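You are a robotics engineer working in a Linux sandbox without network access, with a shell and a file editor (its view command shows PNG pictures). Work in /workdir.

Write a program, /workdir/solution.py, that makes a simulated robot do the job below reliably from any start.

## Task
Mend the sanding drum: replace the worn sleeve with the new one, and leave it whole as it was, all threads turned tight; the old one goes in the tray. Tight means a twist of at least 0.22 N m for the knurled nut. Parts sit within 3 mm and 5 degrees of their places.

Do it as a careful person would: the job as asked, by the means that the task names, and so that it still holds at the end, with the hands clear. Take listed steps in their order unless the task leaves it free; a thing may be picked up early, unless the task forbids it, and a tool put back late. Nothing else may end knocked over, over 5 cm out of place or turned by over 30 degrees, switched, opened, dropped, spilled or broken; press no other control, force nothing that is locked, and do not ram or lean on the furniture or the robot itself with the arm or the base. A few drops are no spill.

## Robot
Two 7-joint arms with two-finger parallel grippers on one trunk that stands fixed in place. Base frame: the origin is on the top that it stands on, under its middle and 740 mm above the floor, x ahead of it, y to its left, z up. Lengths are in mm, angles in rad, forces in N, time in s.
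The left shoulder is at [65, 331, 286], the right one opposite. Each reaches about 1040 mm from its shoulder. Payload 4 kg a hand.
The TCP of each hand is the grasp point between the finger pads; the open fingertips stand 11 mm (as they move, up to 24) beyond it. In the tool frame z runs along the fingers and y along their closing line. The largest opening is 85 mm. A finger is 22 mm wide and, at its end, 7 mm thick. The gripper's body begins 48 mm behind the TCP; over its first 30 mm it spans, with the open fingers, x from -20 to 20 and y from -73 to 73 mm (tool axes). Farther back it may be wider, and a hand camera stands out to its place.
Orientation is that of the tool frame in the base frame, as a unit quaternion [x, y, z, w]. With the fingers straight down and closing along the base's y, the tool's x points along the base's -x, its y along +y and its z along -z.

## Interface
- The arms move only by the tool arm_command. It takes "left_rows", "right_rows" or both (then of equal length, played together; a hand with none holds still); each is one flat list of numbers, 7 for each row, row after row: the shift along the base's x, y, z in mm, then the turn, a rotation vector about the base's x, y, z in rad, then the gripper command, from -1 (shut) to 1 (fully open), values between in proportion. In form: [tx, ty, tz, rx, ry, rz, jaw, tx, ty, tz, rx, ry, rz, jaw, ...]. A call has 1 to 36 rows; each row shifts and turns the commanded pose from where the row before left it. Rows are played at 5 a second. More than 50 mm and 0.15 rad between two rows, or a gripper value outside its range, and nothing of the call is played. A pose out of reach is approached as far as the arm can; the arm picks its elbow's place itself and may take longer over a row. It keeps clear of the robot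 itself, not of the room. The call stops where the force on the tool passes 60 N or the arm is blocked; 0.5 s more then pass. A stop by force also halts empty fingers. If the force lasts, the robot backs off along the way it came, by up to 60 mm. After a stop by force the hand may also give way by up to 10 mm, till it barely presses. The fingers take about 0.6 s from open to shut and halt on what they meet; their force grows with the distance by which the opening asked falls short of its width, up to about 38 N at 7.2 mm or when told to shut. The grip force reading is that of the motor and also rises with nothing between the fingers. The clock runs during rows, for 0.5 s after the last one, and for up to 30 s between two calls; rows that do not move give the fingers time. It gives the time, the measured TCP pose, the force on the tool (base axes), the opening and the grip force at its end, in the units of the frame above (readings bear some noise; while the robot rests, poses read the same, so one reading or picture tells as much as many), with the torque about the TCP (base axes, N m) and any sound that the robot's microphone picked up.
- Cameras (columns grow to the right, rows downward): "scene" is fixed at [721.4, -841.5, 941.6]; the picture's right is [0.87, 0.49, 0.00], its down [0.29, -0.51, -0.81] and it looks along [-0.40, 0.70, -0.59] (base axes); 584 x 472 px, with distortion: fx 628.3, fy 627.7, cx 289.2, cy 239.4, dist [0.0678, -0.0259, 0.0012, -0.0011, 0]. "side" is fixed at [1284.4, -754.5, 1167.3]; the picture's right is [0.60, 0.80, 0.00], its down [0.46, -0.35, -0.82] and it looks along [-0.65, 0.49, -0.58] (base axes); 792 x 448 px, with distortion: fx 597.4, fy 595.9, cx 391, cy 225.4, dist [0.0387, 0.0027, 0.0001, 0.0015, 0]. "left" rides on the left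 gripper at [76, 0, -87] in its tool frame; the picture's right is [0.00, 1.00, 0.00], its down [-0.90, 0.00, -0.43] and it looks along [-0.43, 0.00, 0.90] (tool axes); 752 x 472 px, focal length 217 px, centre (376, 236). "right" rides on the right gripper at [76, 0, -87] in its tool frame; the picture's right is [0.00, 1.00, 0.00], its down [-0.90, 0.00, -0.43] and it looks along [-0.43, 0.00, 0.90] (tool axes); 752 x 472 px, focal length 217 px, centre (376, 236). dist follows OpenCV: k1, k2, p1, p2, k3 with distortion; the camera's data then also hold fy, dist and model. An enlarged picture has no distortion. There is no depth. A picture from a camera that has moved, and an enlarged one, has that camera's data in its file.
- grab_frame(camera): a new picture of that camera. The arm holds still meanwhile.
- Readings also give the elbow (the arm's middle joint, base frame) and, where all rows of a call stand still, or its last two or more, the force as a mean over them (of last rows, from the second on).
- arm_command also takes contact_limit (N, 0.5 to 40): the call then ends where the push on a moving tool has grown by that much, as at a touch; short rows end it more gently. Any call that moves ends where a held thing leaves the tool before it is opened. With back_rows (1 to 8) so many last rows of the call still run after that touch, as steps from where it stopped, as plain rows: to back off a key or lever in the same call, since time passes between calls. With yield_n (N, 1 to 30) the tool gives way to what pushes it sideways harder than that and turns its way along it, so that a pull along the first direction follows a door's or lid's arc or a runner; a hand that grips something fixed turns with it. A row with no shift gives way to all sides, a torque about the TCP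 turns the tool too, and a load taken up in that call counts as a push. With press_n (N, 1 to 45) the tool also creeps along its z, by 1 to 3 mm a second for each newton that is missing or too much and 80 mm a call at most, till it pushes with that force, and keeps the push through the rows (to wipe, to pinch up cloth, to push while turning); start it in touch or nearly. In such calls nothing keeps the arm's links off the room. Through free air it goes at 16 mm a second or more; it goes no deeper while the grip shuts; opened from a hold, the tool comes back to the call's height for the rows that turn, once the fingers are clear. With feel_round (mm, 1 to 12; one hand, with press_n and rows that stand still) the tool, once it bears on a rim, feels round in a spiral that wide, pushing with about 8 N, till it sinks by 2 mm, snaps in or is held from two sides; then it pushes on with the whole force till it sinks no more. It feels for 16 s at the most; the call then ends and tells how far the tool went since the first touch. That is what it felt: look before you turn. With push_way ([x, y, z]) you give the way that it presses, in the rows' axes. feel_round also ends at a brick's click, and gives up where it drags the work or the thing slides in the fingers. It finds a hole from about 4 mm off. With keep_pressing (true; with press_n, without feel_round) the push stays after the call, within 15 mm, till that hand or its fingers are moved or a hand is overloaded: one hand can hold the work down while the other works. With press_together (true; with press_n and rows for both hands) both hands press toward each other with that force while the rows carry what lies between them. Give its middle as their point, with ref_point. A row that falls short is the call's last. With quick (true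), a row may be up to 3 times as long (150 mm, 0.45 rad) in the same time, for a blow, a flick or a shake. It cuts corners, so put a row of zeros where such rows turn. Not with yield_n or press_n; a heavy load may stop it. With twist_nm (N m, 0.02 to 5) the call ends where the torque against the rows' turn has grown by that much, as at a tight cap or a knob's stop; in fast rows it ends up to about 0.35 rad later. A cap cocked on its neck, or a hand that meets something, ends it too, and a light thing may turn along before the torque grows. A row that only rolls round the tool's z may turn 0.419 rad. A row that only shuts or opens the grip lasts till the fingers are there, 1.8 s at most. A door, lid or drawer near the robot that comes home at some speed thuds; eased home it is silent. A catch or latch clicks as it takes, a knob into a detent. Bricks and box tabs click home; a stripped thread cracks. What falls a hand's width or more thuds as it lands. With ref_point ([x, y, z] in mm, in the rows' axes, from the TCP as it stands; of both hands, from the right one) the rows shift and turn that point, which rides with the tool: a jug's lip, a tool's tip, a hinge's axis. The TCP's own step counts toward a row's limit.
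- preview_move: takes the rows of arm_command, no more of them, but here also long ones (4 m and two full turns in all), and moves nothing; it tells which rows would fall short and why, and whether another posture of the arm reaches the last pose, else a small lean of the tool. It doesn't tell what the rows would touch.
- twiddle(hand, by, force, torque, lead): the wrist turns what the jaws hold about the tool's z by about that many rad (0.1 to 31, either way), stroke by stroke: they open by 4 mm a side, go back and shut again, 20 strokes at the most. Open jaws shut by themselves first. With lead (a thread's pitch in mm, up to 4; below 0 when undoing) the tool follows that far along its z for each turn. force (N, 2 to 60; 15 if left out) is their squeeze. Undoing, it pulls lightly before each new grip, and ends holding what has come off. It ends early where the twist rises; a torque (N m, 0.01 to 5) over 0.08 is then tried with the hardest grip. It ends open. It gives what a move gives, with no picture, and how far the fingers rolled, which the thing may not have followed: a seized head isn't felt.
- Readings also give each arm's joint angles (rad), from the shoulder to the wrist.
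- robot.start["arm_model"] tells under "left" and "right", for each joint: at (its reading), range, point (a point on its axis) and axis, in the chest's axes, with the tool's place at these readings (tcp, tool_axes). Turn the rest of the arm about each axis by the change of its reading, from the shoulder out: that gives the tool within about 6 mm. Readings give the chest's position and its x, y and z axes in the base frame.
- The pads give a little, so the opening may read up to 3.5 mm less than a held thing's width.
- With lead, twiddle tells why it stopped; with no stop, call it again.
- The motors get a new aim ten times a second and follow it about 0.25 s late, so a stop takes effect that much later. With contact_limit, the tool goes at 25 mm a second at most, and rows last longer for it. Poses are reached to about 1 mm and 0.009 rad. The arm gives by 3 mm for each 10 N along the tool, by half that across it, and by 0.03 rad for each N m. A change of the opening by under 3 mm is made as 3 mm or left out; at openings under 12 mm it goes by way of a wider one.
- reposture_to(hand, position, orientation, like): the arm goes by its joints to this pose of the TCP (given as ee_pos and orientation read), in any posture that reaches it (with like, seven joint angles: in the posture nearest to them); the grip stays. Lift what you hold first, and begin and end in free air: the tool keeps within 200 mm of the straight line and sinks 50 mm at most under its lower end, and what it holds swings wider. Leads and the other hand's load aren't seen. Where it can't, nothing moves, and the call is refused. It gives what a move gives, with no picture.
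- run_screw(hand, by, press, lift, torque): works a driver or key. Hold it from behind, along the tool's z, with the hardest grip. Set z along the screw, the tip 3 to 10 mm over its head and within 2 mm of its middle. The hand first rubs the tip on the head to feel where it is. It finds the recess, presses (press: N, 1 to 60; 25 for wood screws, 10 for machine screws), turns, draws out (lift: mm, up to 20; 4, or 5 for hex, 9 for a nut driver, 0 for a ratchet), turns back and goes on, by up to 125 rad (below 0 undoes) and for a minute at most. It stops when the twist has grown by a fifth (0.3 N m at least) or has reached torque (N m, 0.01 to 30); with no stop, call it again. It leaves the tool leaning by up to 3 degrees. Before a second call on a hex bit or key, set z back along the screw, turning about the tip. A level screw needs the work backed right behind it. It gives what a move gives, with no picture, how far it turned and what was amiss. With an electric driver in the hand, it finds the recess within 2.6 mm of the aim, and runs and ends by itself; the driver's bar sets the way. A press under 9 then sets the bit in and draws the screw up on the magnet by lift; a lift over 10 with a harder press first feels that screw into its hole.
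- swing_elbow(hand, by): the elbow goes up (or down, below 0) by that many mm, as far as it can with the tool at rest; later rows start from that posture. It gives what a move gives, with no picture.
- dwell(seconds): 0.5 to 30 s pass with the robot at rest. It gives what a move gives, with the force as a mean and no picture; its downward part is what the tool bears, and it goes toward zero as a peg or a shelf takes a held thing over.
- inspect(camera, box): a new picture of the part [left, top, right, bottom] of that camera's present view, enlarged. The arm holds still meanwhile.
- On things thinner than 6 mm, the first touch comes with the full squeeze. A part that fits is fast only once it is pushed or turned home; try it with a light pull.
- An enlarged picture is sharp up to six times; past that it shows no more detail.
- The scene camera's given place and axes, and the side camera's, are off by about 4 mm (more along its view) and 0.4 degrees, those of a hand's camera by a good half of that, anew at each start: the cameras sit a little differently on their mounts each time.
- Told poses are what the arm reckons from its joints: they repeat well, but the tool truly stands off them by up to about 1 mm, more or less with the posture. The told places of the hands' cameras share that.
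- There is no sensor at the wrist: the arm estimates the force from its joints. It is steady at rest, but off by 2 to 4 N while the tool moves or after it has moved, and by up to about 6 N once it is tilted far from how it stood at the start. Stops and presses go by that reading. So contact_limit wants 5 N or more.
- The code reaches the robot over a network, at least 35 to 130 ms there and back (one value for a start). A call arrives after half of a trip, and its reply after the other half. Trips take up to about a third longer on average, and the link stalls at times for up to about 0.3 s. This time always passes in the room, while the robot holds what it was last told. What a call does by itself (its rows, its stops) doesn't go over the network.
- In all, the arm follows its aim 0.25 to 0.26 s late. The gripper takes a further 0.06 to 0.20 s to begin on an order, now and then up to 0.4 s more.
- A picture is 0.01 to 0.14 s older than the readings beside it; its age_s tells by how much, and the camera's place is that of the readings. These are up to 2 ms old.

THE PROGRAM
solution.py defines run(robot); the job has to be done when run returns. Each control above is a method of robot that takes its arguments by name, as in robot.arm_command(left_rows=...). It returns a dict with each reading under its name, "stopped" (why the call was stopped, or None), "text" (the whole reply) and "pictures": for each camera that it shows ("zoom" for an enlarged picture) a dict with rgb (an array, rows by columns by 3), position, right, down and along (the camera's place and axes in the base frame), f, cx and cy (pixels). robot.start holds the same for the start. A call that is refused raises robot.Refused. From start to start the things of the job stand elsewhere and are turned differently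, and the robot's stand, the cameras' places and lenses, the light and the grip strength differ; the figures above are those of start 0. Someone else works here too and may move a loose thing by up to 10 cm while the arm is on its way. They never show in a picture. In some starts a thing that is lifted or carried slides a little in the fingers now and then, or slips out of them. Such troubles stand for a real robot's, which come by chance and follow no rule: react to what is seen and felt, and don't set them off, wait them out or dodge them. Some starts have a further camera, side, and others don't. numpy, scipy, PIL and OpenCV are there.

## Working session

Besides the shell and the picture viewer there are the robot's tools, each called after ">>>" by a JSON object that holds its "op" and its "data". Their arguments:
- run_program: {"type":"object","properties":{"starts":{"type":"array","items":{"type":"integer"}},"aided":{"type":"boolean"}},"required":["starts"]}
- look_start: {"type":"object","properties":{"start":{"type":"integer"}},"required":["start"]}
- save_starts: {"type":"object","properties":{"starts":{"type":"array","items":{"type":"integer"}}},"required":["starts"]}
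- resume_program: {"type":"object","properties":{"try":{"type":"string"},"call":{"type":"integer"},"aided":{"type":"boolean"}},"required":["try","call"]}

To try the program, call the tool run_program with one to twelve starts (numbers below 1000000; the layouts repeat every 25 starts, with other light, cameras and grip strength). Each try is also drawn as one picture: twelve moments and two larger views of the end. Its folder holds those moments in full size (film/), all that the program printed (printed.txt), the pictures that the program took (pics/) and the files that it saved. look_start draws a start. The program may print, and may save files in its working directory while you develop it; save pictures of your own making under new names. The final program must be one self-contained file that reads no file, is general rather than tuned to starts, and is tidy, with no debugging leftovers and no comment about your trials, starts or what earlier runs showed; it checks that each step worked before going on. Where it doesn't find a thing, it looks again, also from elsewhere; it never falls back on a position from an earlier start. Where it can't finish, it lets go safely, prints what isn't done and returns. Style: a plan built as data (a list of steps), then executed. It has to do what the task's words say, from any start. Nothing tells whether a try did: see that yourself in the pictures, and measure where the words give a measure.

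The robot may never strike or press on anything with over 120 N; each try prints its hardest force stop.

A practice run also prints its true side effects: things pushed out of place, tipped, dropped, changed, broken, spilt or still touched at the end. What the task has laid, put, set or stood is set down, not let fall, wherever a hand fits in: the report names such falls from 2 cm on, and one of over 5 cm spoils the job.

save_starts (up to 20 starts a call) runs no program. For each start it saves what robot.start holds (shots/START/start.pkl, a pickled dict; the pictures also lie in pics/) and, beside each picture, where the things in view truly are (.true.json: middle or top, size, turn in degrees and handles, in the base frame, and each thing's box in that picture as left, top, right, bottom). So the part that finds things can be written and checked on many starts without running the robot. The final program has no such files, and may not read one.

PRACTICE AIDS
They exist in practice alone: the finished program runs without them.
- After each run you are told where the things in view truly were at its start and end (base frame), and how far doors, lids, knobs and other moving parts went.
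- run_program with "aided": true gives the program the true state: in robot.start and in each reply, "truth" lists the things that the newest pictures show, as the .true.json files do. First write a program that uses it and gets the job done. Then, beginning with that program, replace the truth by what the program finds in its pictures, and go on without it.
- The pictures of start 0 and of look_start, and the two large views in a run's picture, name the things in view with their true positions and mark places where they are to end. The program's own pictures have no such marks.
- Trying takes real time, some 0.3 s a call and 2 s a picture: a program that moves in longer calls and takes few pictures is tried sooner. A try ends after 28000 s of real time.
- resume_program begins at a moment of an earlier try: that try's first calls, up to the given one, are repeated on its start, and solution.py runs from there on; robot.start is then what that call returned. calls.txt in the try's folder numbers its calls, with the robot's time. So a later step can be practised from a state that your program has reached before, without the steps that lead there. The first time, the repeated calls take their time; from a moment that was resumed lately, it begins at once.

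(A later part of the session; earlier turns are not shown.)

View /workdir/v/a.png

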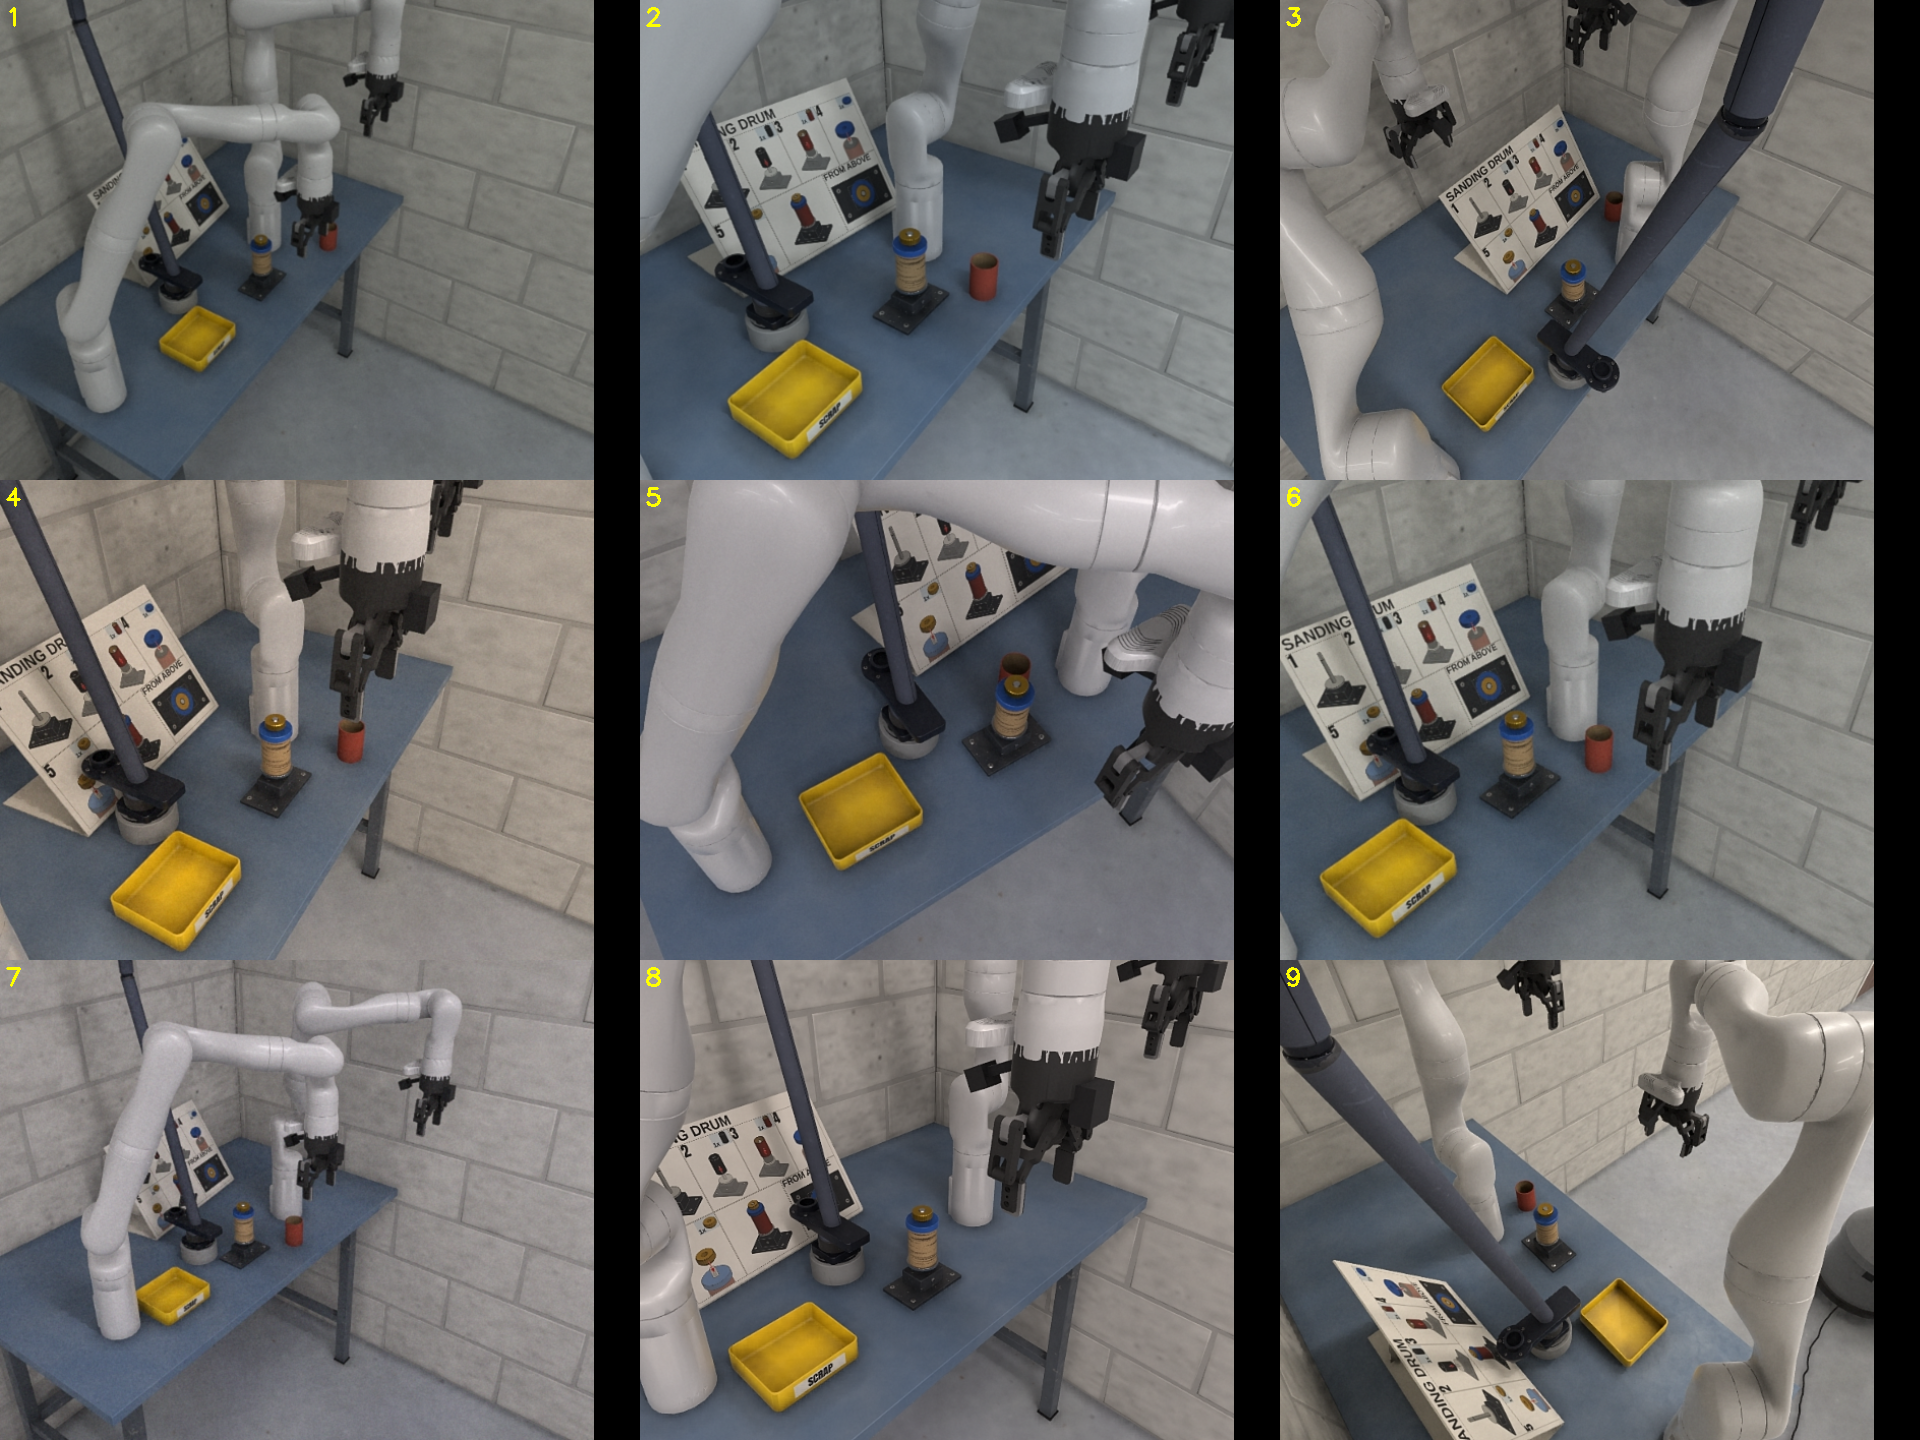

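View /workdir/v/b.png

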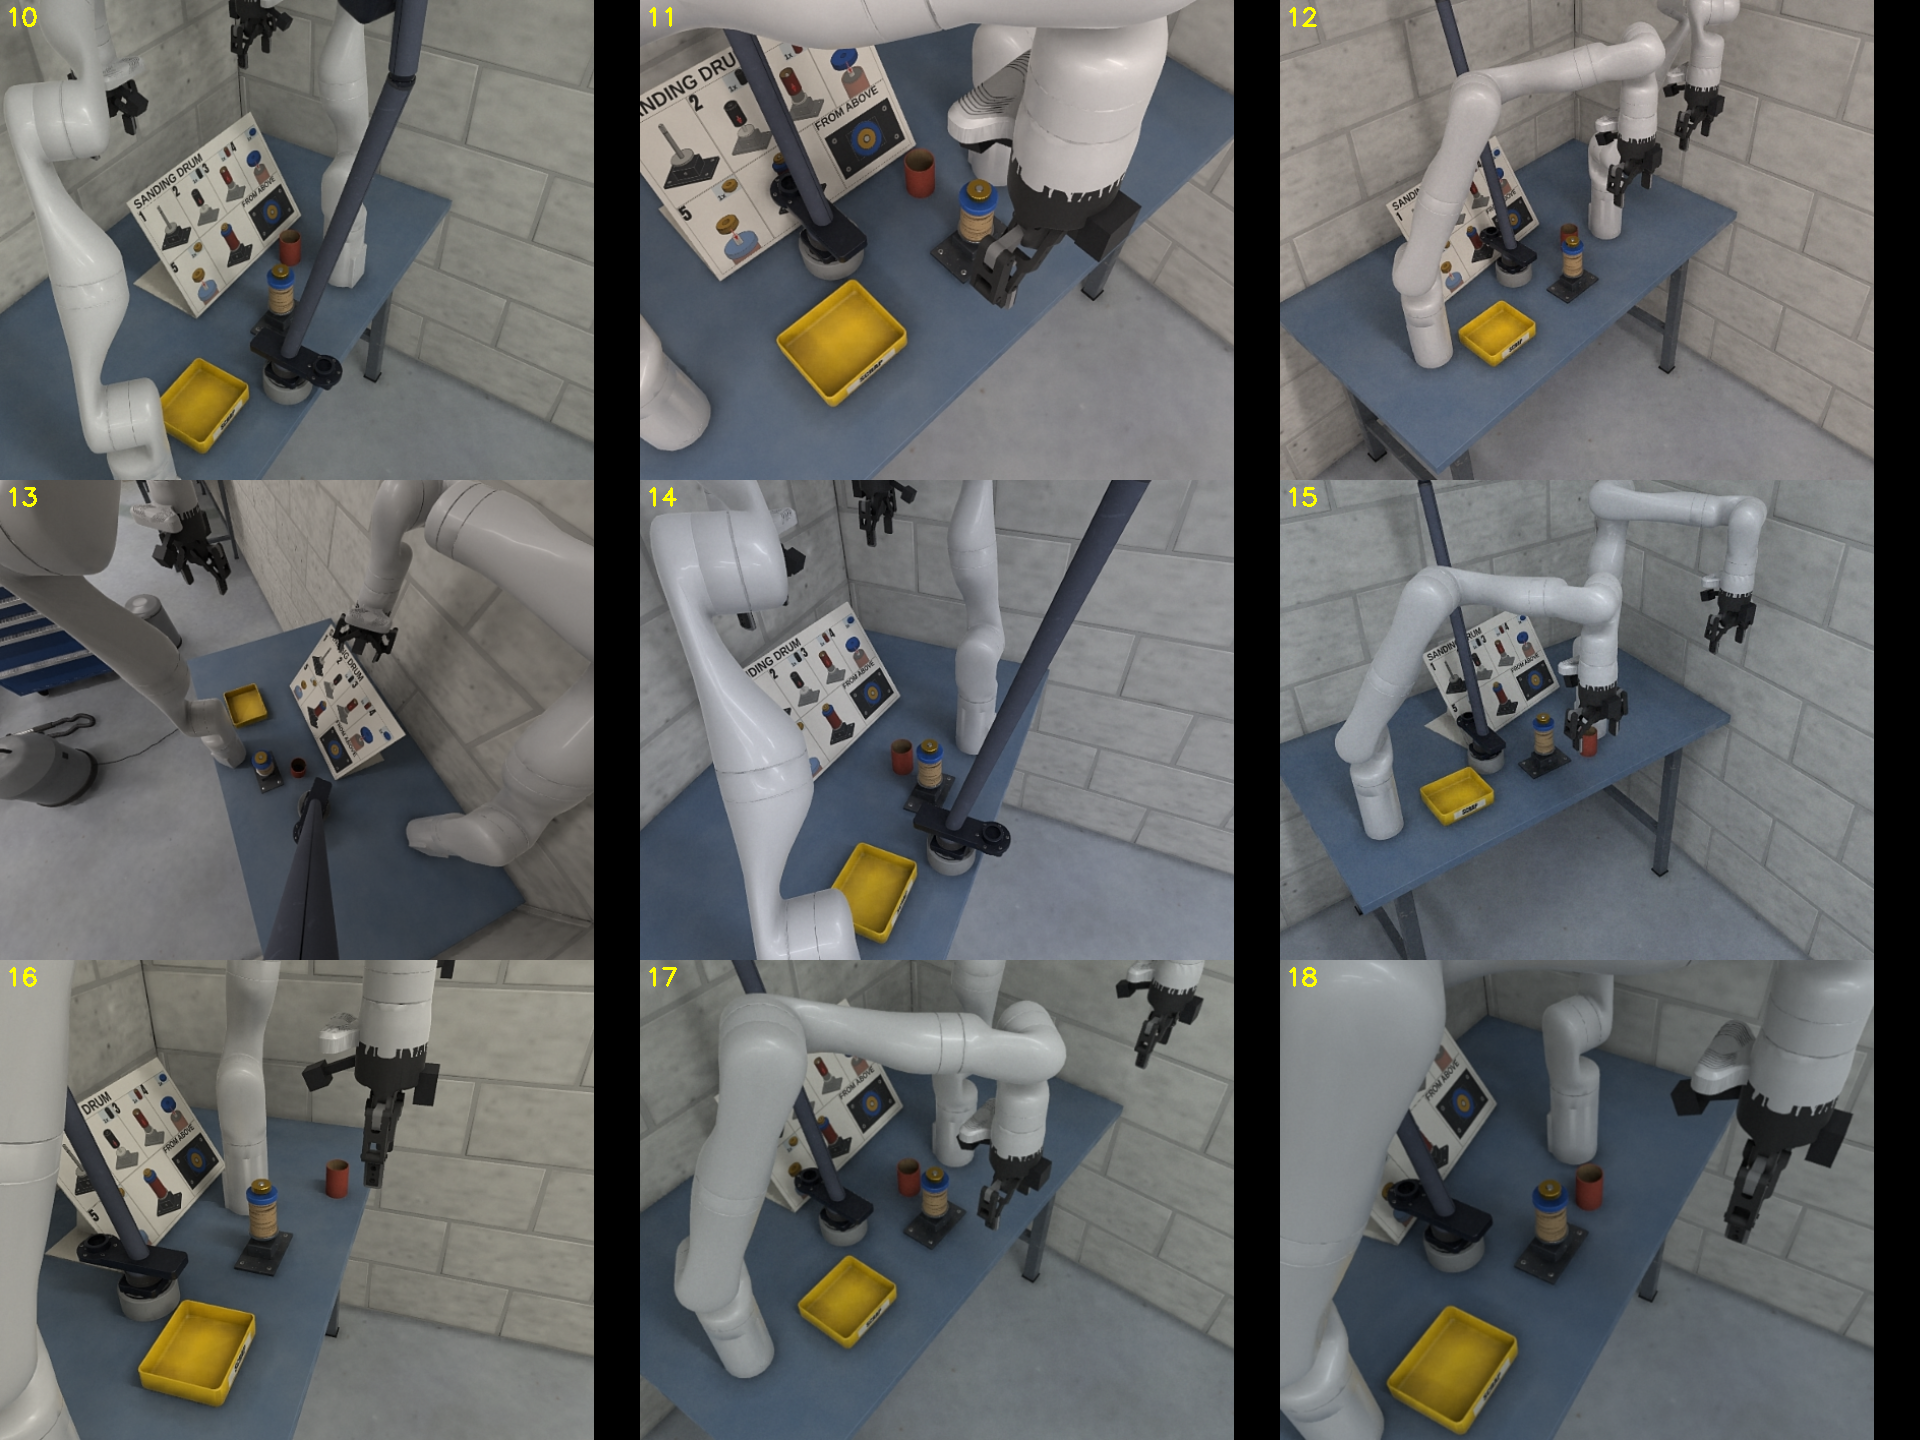

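```bash
cd /workdir; cat > solution.py <<'E'
import numpy as np, cv2
def run(robot):
    def z(name,cam,box):
        r=robot.inspect(camera=cam,box=box)
        p=r['pictures']['zoom']
        print(name,r['text'],{k:(v.shape if k=='rgb' else v) for k,v in p.items()})
        cv2.imwrite(name+'.png',p['rgb'][...,::-1])
    z('leaf','scene',[150,100,320,290])
    z('drum','scene',[250,240,330,330])
E
```

```text
(no output)
```

>>> {"op": "run_program", "data": {"starts": [3]}}

```text
start 3: the program ran to its end; ended at 0 s after 2 calls; force stops 0; side effects: none; picture: runs/003_start3/film.png
truly, at the start (base frame, mm): new sleeve middle [194.0, -428.0, 37.0], turned -174.0 degrees; guide ring middle [100.0, -130.0, 139.0], turned -90.0 degrees; knurled nut middle [100.0, -130.0, 153.0], turned -90.0 degrees; worn sleeve middle [100.0, -130.0, 95.0], turned -90.0 degrees; tray top [110.0, 140.0, 4.0], turned -90.0 degrees; leaflet middle [350.0, -245.0, 133.0], turned -87.0 degrees
truly, at the end (base frame, mm): new sleeve middle [194.0, -428.0, 37.0], turned -174.0 degrees; guide ring middle [100.0, -130.0, 139.0], turned -90.0 degrees; knurled nut middle [100.0, -130.0, 153.0], turned -90.0 degrees; worn sleeve middle [100.0, -130.0, 95.0], turned -90.0 degrees; tray top [110.0, 140.0, 4.0], turned -90.0 degrees; leaflet middle [350.0, -245.0, 133.0], turned -87.0 degrees
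leaf 2.51 times; it has an f, cx and cy of its own {'position': array([-224.4,  260.7,  908.4]), 'right': array([-0.7756, -0.6312,  0.    ]), 'down': array([-0.499 ,  0.6131, -0.6124]), 'along': array([ 0.3866, -0.475 , -0.7905]), 'f': 1007.8, 'cx': 426.4, 'cy': 348.0, 'age_s': 0.03, 'rgb': (475, 584, 3)}
drum 5.29 times; it has an f, cx and cy of its own {'position': array([-224.4,  260.7,  908.4]), 'right': array([-0.7756, -0.6312,  0.    ]), 'down': array([-0.499 ,  0.6131, -0.6124]), 'along': array([ 0.3866, -0.475 , -0.7905]), 'f': 2123.7, 'cx': 287.5, 'cy': -3.1, 'age_s': 0.043, 'rgb': (475, 584, 3)}
```

```bash
cd /workdir; ls -R runs/003_start3; cat runs/003_start3/calls.txt; python3 -c "
import cv2,numpy as np
a=cv2.imread('runs/003_start3/leaf.png');b=cv2.imread('runs/003_start3/drum.png')
cv2.imwrite('v/a.png',cv2.resize(np.hstack([a,b]),None,fx=1.6,fy=1.6,interpolation=cv2.INTER_CUBIC))"
```

```text
runs/003_start3:
calls.txt
drum.png
film
film.png
leaf.png
pics
printed.txt
solution.py

runs/003_start3/film:
00_0s.png
01_0s.png
02_0s.png
03_0s.png
04_0s.png
05_0s.png
06_0s.png
07_0s.png
08_0s.png
09_0s.png
10_0s.png
11_0s.png

runs/003_start3/pics:
000_left.json
000_left.png
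000_right.json
000_right.png
000_scene.json
000_scene.png
000_side.json
000_side.png
001_zoom.json
001_zoom.png
002_zoom.json
002_zoom.png
1 0.1 s inspect
2 0.1 s inspect
```

View /workdir/v/a.png

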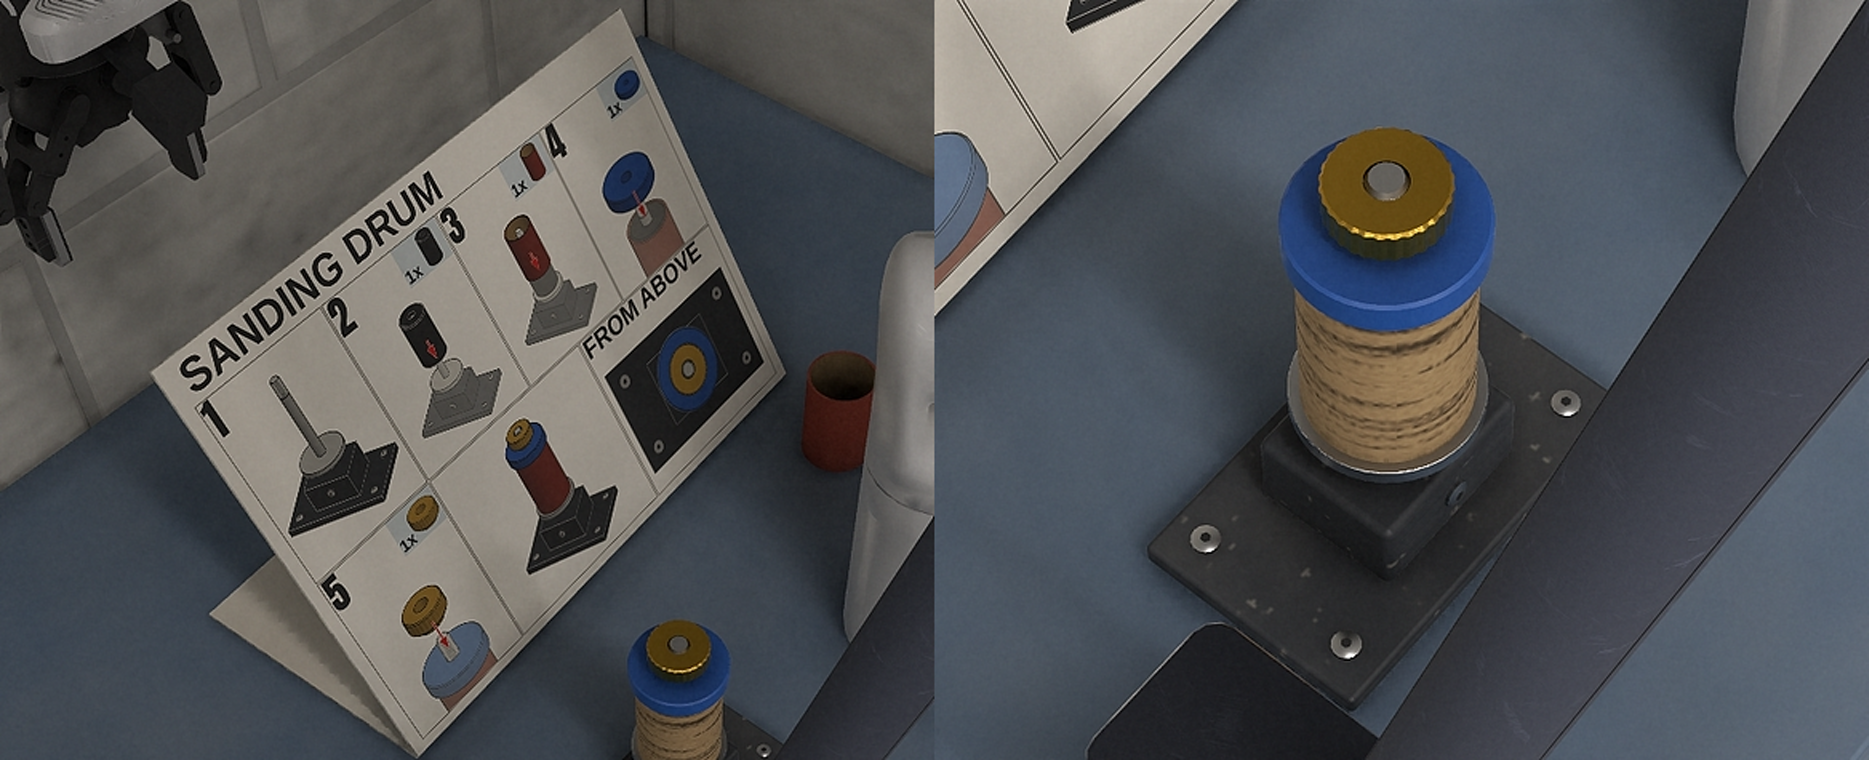

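```bash
cd /workdir; cat > xlib.py <<'E'
import numpy as np, cv2, math, pickle, time
from scipy.spatial.transform import Rotation as Rot
np.set_printoptions(precision=2,suppress=True,linewidth=200)
def down(az):
    c,s=math.cos(az),math.sin(az)
    x=np.array([c,s,0.]); z=np.array([0,0,-1.]); return np.column_stack([x,np.cross(z,x),z])
def jaw_of(w): return float(np.clip(2*w/85-1,-1,1))
class B:
    def __init__(s,robot):
        s.r=robot; s.last=robot.start; s.jaw={'left':1.,'right':1.}; s.n=0
    def pos(s,h): return np.array(s.last[h+'_ee_pos'],float)
    def R(s,h): return Rot.from_quat(s.last[h+'_orientation']).as_matrix()
    def az(s,h): R=s.R(h); return math.atan2(R[1,0],R[0,0])
    def show(s,h,tag=''):
        l=s.last; R=s.R(h)
        print(f"[{tag}] t={l['clock']} p={l[h+'_ee_pos']} az={math.degrees(s.az(h)):.1f} z={R[:2,2]*57.3} F={l[h+'_contact_force']} T={l[h+'_ft_torque']} w={l[h+'_width']} g={l[h+'_gripper_force']} q={l[h+'_joint angles']} stop={l['stopped']}")
        extra=[x for x in l['text'].split('\n') if not x.startswith(('left_','right_','chest','clock'))]
        if extra: print('     ',extra)
    def call(s,name,h,tag='',**k):
        r=getattr(s.r,name)(**k)
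        if h+'_ee_pos' in r: s.last=r; s.show(h,tag or name)
        else: print(name,r['text'])
        return r
    def rows(s,h,p=None,daz=0,step=40,rstep=0.14,jaw=None,still=0):
        if jaw is not None: s.jaw[h]=jaw
        d=np.zeros(3) if p is None else np.array(p,float)-s.pos(h)
        n=max(1,math.ceil(np.linalg.norm(d)/step),math.ceil(abs(daz)/rstep))
        return [[*(d/n),0,0,daz/n,s.jaw[h]] for i in range(n)]+[[0]*6+[s.jaw[h]]]*still
    def go(s,h,p=None,daz=0,step=40,rstep=0.14,jaw=None,still=0,tag='go',**k):
        rows=s.rows(h,p,daz,step,rstep,jaw,still)
        for i in range(0,len(rows),36):
            r=s.call('arm_command',h,tag,**{h+'_rows':[float(v) for x in rows[i:i+36] for v in x]},**k)
            if r['stopped']: break
        return r
    def rel(s,h,d,**k): return s.go(h,s.pos(h)+d,**k)
    def grip(s,h,w,**k): return s.go(h,jaw=jaw_of(w),tag='grip',**k)
    def pic(s,cam,name,box=None):
        r=s.r.grab_frame(camera=cam) if box is None else s.r.inspect(camera=cam,box=[int(b) for b in box])
        p=r['pictures'][cam if box is None else 'zoom']
        cv2.imwrite(name+'.png',p['rgb'][...,::-1])
        pickle.dump({'pic':p,'state':{k:v for k,v in s.last.items() if k!='pictures'},'truth':r.get('truth')},open(name+'.pkl','wb'))
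        if r.get('truth'): print('  truth',name,[(t['name'],t.get('centre',t.get('top')),t.get('tilt'),t.get('yaw')) for t in (r['truth'] if isinstance(r['truth'],list) else r['truth'].get('things'))])
        return p
def proj(p,X):
    d=np.array(X,float)-p['position']; z=d@p['along']
    return np.stack([p['cx']+p['f']*(d@p['right'])/z,p['cy']+p['f']*(d@p['down'])/z],-1)
E
cat > e1.py <<'E'
def run(robot):
    b=B(robot); h='right'
    print(robot.start.get('truth'))
    print([a for a in dir(robot) if not a.startswith('_')])
    r=b.go(h,[300,40,330],daz=-math.pi)
    print(r.keys(), list(r['pictures']))
    print(robot.preview_move(right_rows=[-150,40,-177,0,0,0,1]))
    print(robot.preview_move(right_rows=[-300,-40,-177,0,0,0,1])['text'])
    print(robot.preview_move(right_rows=[-160,-230,0,0,0,0,1,0,0,-270,0,0,0,1])['text'])
    print(robot.preview_move(right_rows=[-240,230,0,0,0,0,1,0,0,-270,0,0,0,1])['text'])
    b.go(h,[150,80,260])
    b.pic(h,'above')
    b.go(h,[150,80,190])
    p=b.pic(h,'near'); u,v=proj(p,[150,80,160])
    b.pic(h,'nearz',[u-80,v-60,u+80,v+60])
    b.go(h,[150,80,165],jaw=jaw_of(50))
    b.pic(h,'at')
    for cam in ['scene','side']:
        u,v=proj(robot.start['pictures'][cam],[150,80,200])
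        b.pic(cam,cam+'z',[u-100,v-100,u+100,v+100])
E
cat xlib.py e1.py > solution.py
```

```text
(no output)
```

>>> {"op": "run_program", "data": {"starts": [0], "aided": true}}

```text
start 0: the program ran to its end; ended at 11 s after 14 calls; force stops 0; side effects: drum guide is still touched; picture: runs/004_start0/film.png
truly, at the start (base frame, mm): new sleeve middle [172.0, 237.0, 37.0], turned 87.0 degrees; guide ring middle [150.0, 80.0, 139.0], turned 90.0 degrees; knurled nut middle [150.0, 80.0, 153.0], turned 90.0 degrees; worn sleeve middle [150.0, 80.0, 95.0], turned 90.0 degrees; tray top [140.0, -190.0, 4.0], turned 90.0 degrees
truly, at the end (base frame, mm): new sleeve middle [172.0, 237.0, 37.0], turned 87.0 degrees; guide ring middle [150.0, 80.0, 139.0], turned 90.0 degrees; knurled nut middle [150.0, 80.0, 153.0], turned 90.0 degrees; worn sleeve middle [150.0, 80.0, 95.0], turned 90.0 degrees; tray top [140.0, -190.0, 4.0], turned 90.0 degrees; tray middle [140.0, -190.0, 20.0], turned 90.0 degrees; leaflet middle [-196.0, 167.0, 133.0], turned 99.0 degrees
 [('new sleeve', [172.0, 237.0, 37.0], 0, 87.0), ('guide ring', [150.0, 80.0, 139.0], 0, 90.0), ('knurled nut', [150.0, 80.0, 153.0], 0, 90.0), ('worn sleeve', [150.0, 80.0, 95.0], 0, 90.0), ('tray', [140.0, -190.0, 4.0], None, 90.0), ('tray', [140.0, -190.0, 20.0], 0, 90.0), ('leaflet', [-196.0, 167.0, 133.0], 0, 99.0)]
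[go] t=8.7 p=[150.6, 80.5, 189.5] az=-0.0 z=[-0.11 -0.11] F=[-0.6, -0.2, 1.1] T=[0.02, -0.17, -0.07] w=85.2 g=0.0 q=[1.641, 0.401, 0.4, 1.785, -0.183, 0.993, -1.168] stop=None
      ["right joints allow a turn about the tool's z of: [2.443, -5.585]"]
  truth near [('new sleeve', [172.0, 237.0, 37.0], 0, 87.0), ('guide ring', [150.0, 80.0, 139.0], 0, 90.0), ('knurled nut', [150.0, 80.0, 153.0], 0, 90.0), ('worn sleeve', [150.0, 80.0, 95.0], 0, 90.0), ('tray', [140.0, -190.0, 4.0], None, 90.0), ('tray', [140.0, -190.0, 20.0], 0, 90.0), ('leaflet', [-196.0, 167.0, 133.0], 0, 99.0)]
  truth nearz [('new sleeve', [172.0, 237.0, 37.0], 0, 87.0), ('guide ring', [150.0, 80.0, 139.0], 0, 90.0), ('knurled nut', [150.0, 80.0, 153.0], 0, 90.0), ('worn sleeve', [150.0, 80.0, 95.0], 0, 90.0), ('tray', [140.0, -190.0, 4.0], None, 90.0), ('tray', [140.0, -190.0, 20.0], 0, 90.0), ('leaflet', [-196.0, 167.0, 133.0], 0, 99.0)]
[go] t=10.3 p=[149.8, 79.7, 166.1] az=0.0 z=[0.   0.11] F=[0.0, -0.3, 1.0] T=[0.08, -0.13, -0.15] w=50.4 g=0.4 q=[1.63, 0.433, 0.386, 1.827, -0.201, 0.918, -1.154] stop=None
      ["right joints allow a turn about the tool's z of: [2.443, -5.585]"]
  truth at [('new sleeve', [172.0, 237.0, 37.0], 0, 87.0), ('guide ring', [150.0, 80.0, 139.0], 0, 90.0), ('knurled nut', [150.0, 80.0, 153.0], 0, 90.0), ('worn sleeve', [150.0, 80.0, 95.0], 0, 90.0), ('tray', [140.0, -190.0, 4.0], None, 90.0), ('tray', [140.0, -190.0, 20.0], 0, 90.0), ('leaflet', [-196.0, 167.0, 133.0], 0, 99.0)]
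  truth scenez [('new sleeve', [172.0, 237.0, 37.0], 0, 87.0), ('guide ring', [150.0, 80.0, 139.0], 0, 90.0), ('knurled nut', [150.0, 80.0, 153.0], 0, 90.0), ('worn sleeve', [150.0, 80.0, 95.0], 0, 90.0), ('tray', [140.0, -190.0, 4.0], None, 90.0), ('tray', [140.0, -190.0, 20.0], 0, 90.0), ('leaflet', [-196.0, 167.0, 133.0], 0, 99.0)]
  truth sidez [('new sleeve', [172.0, 237.0, 37.0], 0, 87.0), ('guide ring', [150.0, 80.0, 139.0], 0, 90.0), ('knurled nut', [150.0, 80.0, 153.0], 0, 90.0), ('worn sleeve', [150.0, 80.0, 95.0], 0, 90.0), ('tray', [140.0, -190.0, 4.0], None, 90.0), ('tray', [140.0, -190.0, 20.0], 0, 90.0), ('leaflet', [-196.0, 167.0, 133.0], 0, 99.0)]
```

```bash
cd /workdir; grep -v truth runs/004_start0/printed.txt | cut -c1-900; cat > mont.py <<'E'
import sys,cv2,numpy as np
out=sys.argv[1]; cols=int(sys.argv[2]); W=int(sys.argv[3]); fs=sys.argv[4:]
H=int(W*0.66); ims=[]
for f in fs:
    im=cv2.imread(f); k=min(W/im.shape[1],H/im.shape[0]); im=cv2.resize(im,None,fx=k,fy=k,interpolation=cv2.INTER_AREA if k<1 else cv2.INTER_CUBIC)[:H,:W]
    c=np.zeros((H,W,3),np.uint8); c[:im.shape[0],:im.shape[1]]=im
    cv2.putText(c,'/'.join(f.split('/')[-2:])[-34:-4],(4,16),0,0.5,(0,255,255),1); ims.append(c)
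while len(ims)%cols: ims.append(ims[0]*0)
cv2.imwrite(out,np.vstack([np.hstack(ims[i:i+cols]) for i in range(0,len(ims),cols)]))
E
cd runs/004_start0; python3 ../../mont.py ../../v/a.png 3 640 above.png near.png nearz.png at.png scenez.png sidez.png
```

```text
[{'name': 'new sleeve', 'centre': [172.0, 237.0, 37.0], 'size': [52.0, 52.0, 74.0], 'yaw': 87.0, 'tilt': 0, 'foot_top_z': [0.0, 74.0]}, {'name': 'guide ring', 'centre': [150.0, 80.0, 139.0], 'size': [58.0, 58.0, 12.0], 'yaw': 90.0, 'tilt': 0, 'foot_top_z': [133.0, 145.0]}, {'name': 'knurled nut', 'centre': [150.0, 80.0, 153.0], 'size': [36.0, 36.0, 17.0], 'yaw': 90.0, 'tilt': 0, 'foot_top_z': [145.0, 162.0]}, {'name': 'worn sleeve', 'centre': [150.0, 80.0, 95.0], 'size': [52.0, 52.0, 74.0], 'yaw': 90.0, 'tilt': 0, 'foot_top_z': [58.0, 132.0]}, {'name': 'tray', 'top': [140.0, -190.0, 4.0], 'size': [136.0, 116.0], 'yaw': 90.0}]
['Refused', 'start']
[go] t=5.2 p=[301.1, 39.1, 329.3] az=-0.1 z=[0.   0.23] F=[-0.5, -0.3, 0.9] T=[0.12, -0.29, -0.13] w=85.2 g=0.1 q=[1.347, 0.326, 0.517, 1.424, -0.164, 1.431, -0.833] stop=None
      ["right joints allow a turn about the tool's z of: [2.967, -4.189]"]
right hand would fall short: row 1 (row 1: the arm would meet the robot's body; short by 38.0 mm and 0.0 rad; no clear posture reaches the last pose from here; it does with the tool turned by [-0.367, 0.367, 0.0] rad about the base axes)
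right hand would fall short: row 2 (row 2: joint 4 at its end (1 is at the shoulder); short by 99.0 mm and 0.0 rad; no clear posture reaches the last pose from here; it does with the tool turned by [-0.262, 0.0, 0.0] rad about the base axes)
right hand would fall short: row 1, 2 (row 1: the arm would meet the other arm; short by 45.0 mm and 0.0 rad; no clear posture reaches the last pose from here)
[go] t=7.5 p=[149.4, 79.5, 260.1] az=0.0 z=[0. 0.] F=[-1.5, -0.8, 0.6] T=[0.11, -0.13, -0.12] w=85.2 g=0.1 q=[1.674, 0.316, 0.433, 1.658, -0.14, 1.197, -1.21] stop=None
      ["right joints allow a turn about the tool's z of: [2.443, -5.411]"]
[go] t=8.7 p=[150.6, 80.5, 189.5] az=-0.0 z=[-0.11 -0.11] F=[-0.6, -0.2, 1.1] T=[0.02, -0.17, -0.07] w=85.2 g=0.0 q=[1.641, 0.401, 0.4, 1.785, -0.183, 0.993, -1.168] stop=None
      ["right joints allow a turn about the tool's z of: [2.443, -5.585]"]
[go] t=10.3 p=[149.8, 79.7, 166.1] az=0.0 z=[0.   0.11] F=[0.0, -0.3, 1.0] T=[0.08, -0.13, -0.15] w=50.4 g=0.4 q=[1.63, 0.433, 0.386, 1.827, -0.201, 0.918, -1.154] stop=None
      ["right joints allow a turn about the tool's z of: [2.443, -5.585]"]
```

View /workdir/v/a.png

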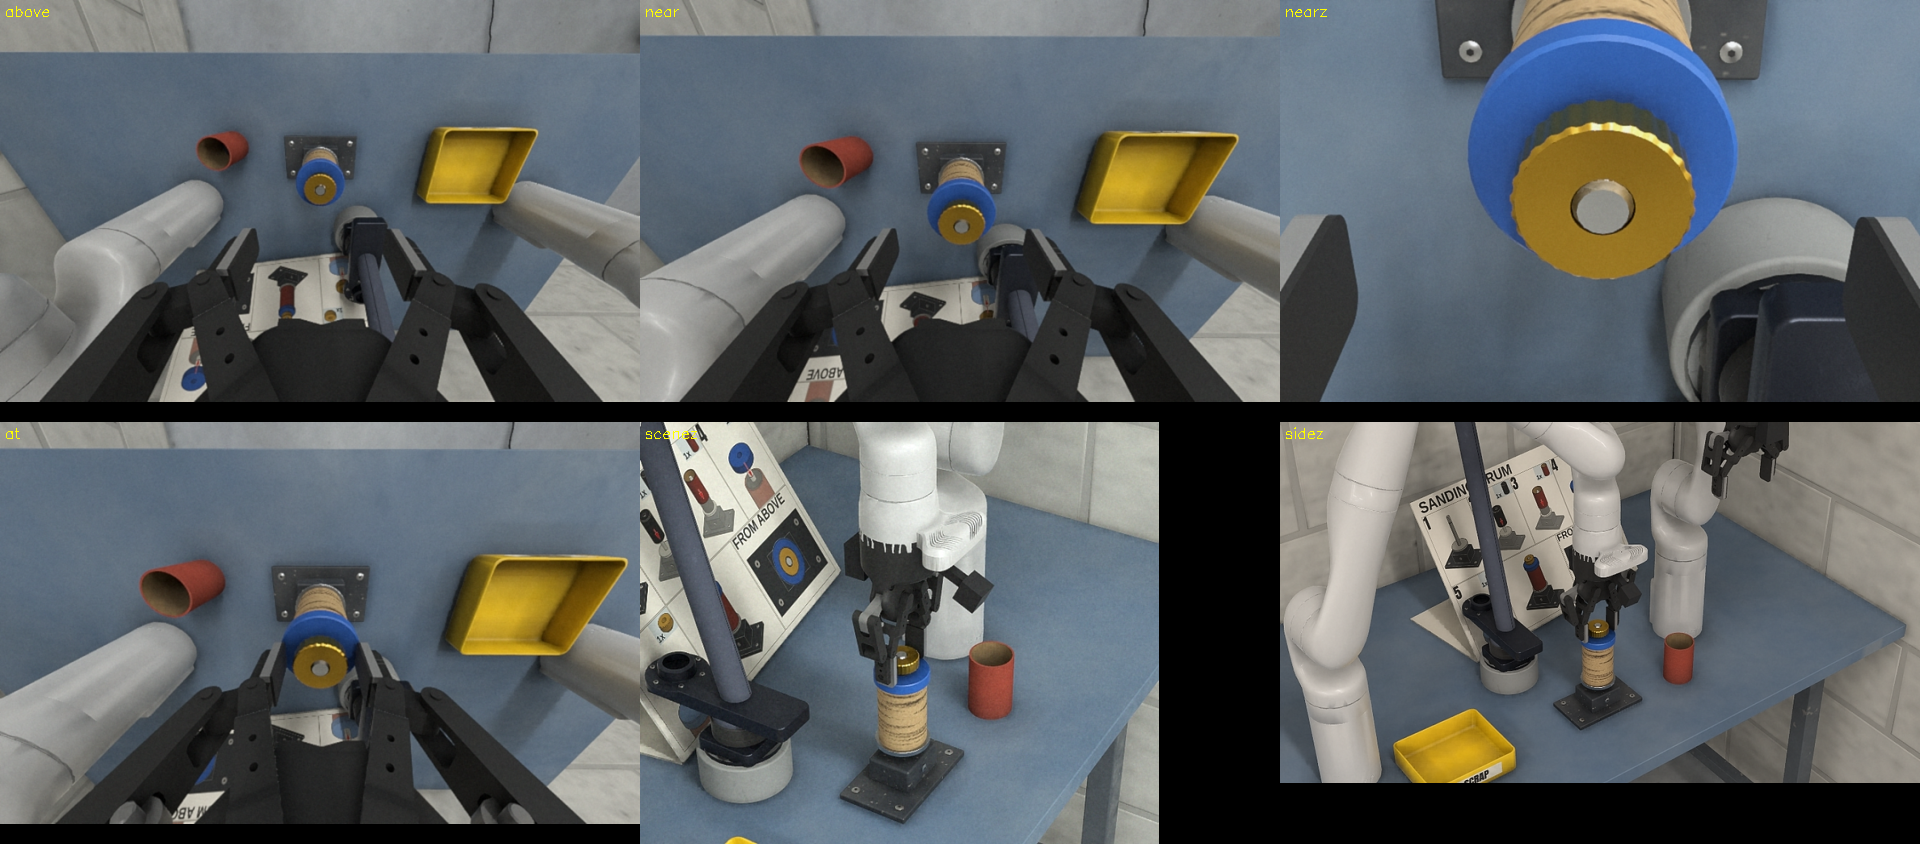

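```bash
cd /workdir; sed -i "s/if not x.startswith(('left_','right_','chest','clock'))/if not x.startswith(('left_','right_','chest','clock','right joints','left joints'))/; s/^        if r.get('truth'): print.*$/        if r.get('truth') and box is None: print('  truth',name,[(t['name'][:6],t.get('centre'),t.get('tilt'),t.get('yaw')) for t in r['truth'] if t['name'] not in ('tray','leaflet')])/" xlib.py
cat > e1.py <<'E'
def run(robot):
    b=B(robot); h='right'
    b.go(h,[300,40,330],daz=-math.pi)
    b.go(h,[150,80,200],jaw=jaw_of(50))
    b.call('dwell',h,seconds=1)
    for d in [[0,0,0],[0,0,0],[.5,0,0],[.5,0,0],[.5,0,0],[-.5,0,0],[-.5,0,0],[-.5,0,0],[0,.5,0],[0,.5,0],[0,-.5,0],[0,-.5,0],[0,0,-.5],[0,0,-.5]]:
        b.rel(h,d,tag=str(d))
    b.go(h,[150,80,171],step=15)
    b.go(h,[150,80,171],step=15)
    b.call('twiddle',h,hand=h,by=-6.28,force=25,lead=-1.5)
    def look(n):
        p=b.pic(h,n); u,v=proj(p,[150,80,160]); b.pic(h,n+'z',[u-100,v-70,u+100,v+70])
    look('t1')
    b.call('twiddle',h,hand=h,by=-6.28,force=15,lead=-1.5)
    look('t2')
    b.call('twiddle',h,hand=h,by=-31,force=15,lead=-1.5)
    look('t3')
E
cat xlib.py e1.py > solution.py
```

```text
(no output)
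```

>>> {"op": "run_program", "data": {"starts": [0], "aided": true}}

```text
start 0: the program ran to its end; ended at 168 s after 28 calls; force stops 0; side effects: none; picture: runs/005_start0/film.png
truly, at the start (base frame, mm): new sleeve middle [172.0, 237.0, 37.0], turned 87.0 degrees; guide ring middle [150.0, 80.0, 139.0], turned 90.0 degrees; knurled nut middle [150.0, 80.0, 153.0], turned 90.0 degrees; worn sleeve middle [150.0, 80.0, 95.0], turned 90.0 degrees; tray top [140.0, -190.0, 4.0], turned 90.0 degrees
truly, at the end (base frame, mm): new sleeve middle [172.0, 237.0, 37.0], turned 87.0 degrees; guide ring middle [150.0, 80.0, 139.0], turned 90.0 degrees; knurled nut middle [150.0, 80.0, 161.0], turned -151.0 degrees; worn sleeve middle [150.0, 80.0, 95.0], turned 90.0 degrees; tray top [140.0, -190.0, 4.0], turned 90.0 degrees; tray middle [140.0, -190.0, 20.0], turned 90.0 degrees; leaflet middle [-196.0, 167.0, 133.0], turned 99.0 degrees
, 81.3, 199.9] az=0.0 z=[-0.11 -0.  ] F=[-0.8, -0.3, 0.5] T=[0.05, -0.11, -0.19] w=50.0 g=0.1 q=[1.662, 0.391, 0.429, 1.766, -0.188, 1.025, -1.162] stop=None
[[0, -0.5, 0]] t=17.9 p=[150.4, 81.3, 200.0] az=0.0 z=[-0.11 -0.  ] F=[-0.8, -0.5, 0.6] T=[0.11, -0.11, -0.18] w=50.0 g=0.2 q=[1.662, 0.391, 0.429, 1.766, -0.188, 1.025, -1.162] stop=None
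[[0, -0.5, 0]] t=18.7 p=[151.0, 80.3, 200.0] az=0.0 z=[-0.11 -0.  ] F=[-0.1, 0.5, 1.8] T=[-0.09, 0.01, -0.18] w=50.0 g=0.0 q=[1.66, 0.389, 0.429, 1.77, -0.188, 1.025, -1.161] stop=None
[[0, 0, -0.5]] t=19.5 p=[150.9, 80.4, 200.1] az=0.0 z=[-0.11 -0.  ] F=[-0.2, 0.8, 1.8] T=[-0.14, 0.0, -0.18] w=50.0 g=0.1 q=[1.662, 0.389, 0.429, 1.77, -0.188, 1.025, -1.161] stop=None
[[0, 0, -0.5]] t=20.4 p=[150.9, 80.4, 198.7] az=0.0 z=[-0.11 -0.  ] F=[0.7, -0.6, 1.8] T=[0.01, 0.16, -0.18] w=50.0 g=0.1 q=[1.66, 0.391, 0.428, 1.772, -0.188, 1.021, -1.161] stop=None
[go] t=21.4 p=[149.8, 80.0, 171.9] az=0.0 z=[-0.11 -0.  ] F=[-2.0, -1.2, 0.2] T=[0.22, -0.28, -0.05] w=50.0 g=0.1 q=[1.648, 0.428, 0.412, 1.815, -0.209, 0.942, -1.145] stop=None
[go] t=22.2 p=[149.8, 80.1, 170.1] az=0.0 z=[-0.11 -0.  ] F=[-0.3, -1.3, 0.6] T=[0.21, -0.1, -0.06] w=50.0 g=0.1 q=[1.648, 0.429, 0.412, 1.819, -0.211, 0.935, -1.143] stop=None
[twiddle] t=50.5 p=[149.5, 80.1, 172.7] az=-179.7 z=[ 0.12 -0.23] F=[-0.4, -1.1, -2.4] T=[0.15, 0.0, -0.02] w=54.0 g=0.0 q=[0.791, 0.562, -0.84, 1.78, 0.485, 1.023, 1.33] stop=None
      ['fingers rolled: -6.283', 'strokes: 3']
  truth t1 [('new sl', [172.0, 237.0, 37.0], 0, 87.0), ('guide ', [150.0, 80.0, 139.0], 0, 90.0), ('knurle', [150.0, 80.0, 155.0], 0, 90.0), ('worn s', [150.0, 80.0, 95.0], 0, 90.0)]
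[twiddle] t=91.0 p=[149.3, 80.3, 174.7] az=-179.9 z=[ 0.34 -0.34] F=[-1.5, -0.6, -0.1] T=[0.21, -0.39, -0.09] w=54.0 g=0.1 q=[0.784, 0.571, -0.862, 1.773, 0.504, 1.042, 1.307] stop=None
      ['fingers rolled: -6.283', 'strokes: 4']
  truth t2 [('new sl', [172.0, 237.0, 37.0], 0, 87.0), ('guide ', [150.0, 80.0, 139.0], 0, 90.0), ('knurle', [150.0, 80.0, 157.0], 0, 90.0), ('worn s', [150.0, 80.0, 95.0], 0, 90.0)]
[twiddle] t=167.5 p=[149.3, 80.5, 177.5] az=-60.3 z=[0.64 0.42] F=[-0.8, -0.2, -0.6] T=[0.12, -0.18, -0.04] w=54.0 g=0.0 q=[0.578, 0.894, -1.438, 1.778, 0.932, 1.339, 2.997] stop=None
      ['fingers rolled: -14.661', 'strokes: 6']
  truth t3 [('new sl', [172.0, 237.0, 37.0], 0, 87.0), ('guide ', [150.0, 80.0, 139.0], 0, 90.0), ('knurle', [150.0, 80.0, 161.0], 0, -151.0), ('worn s', [150.0, 80.0, 95.0], 0, 90.0)]
```

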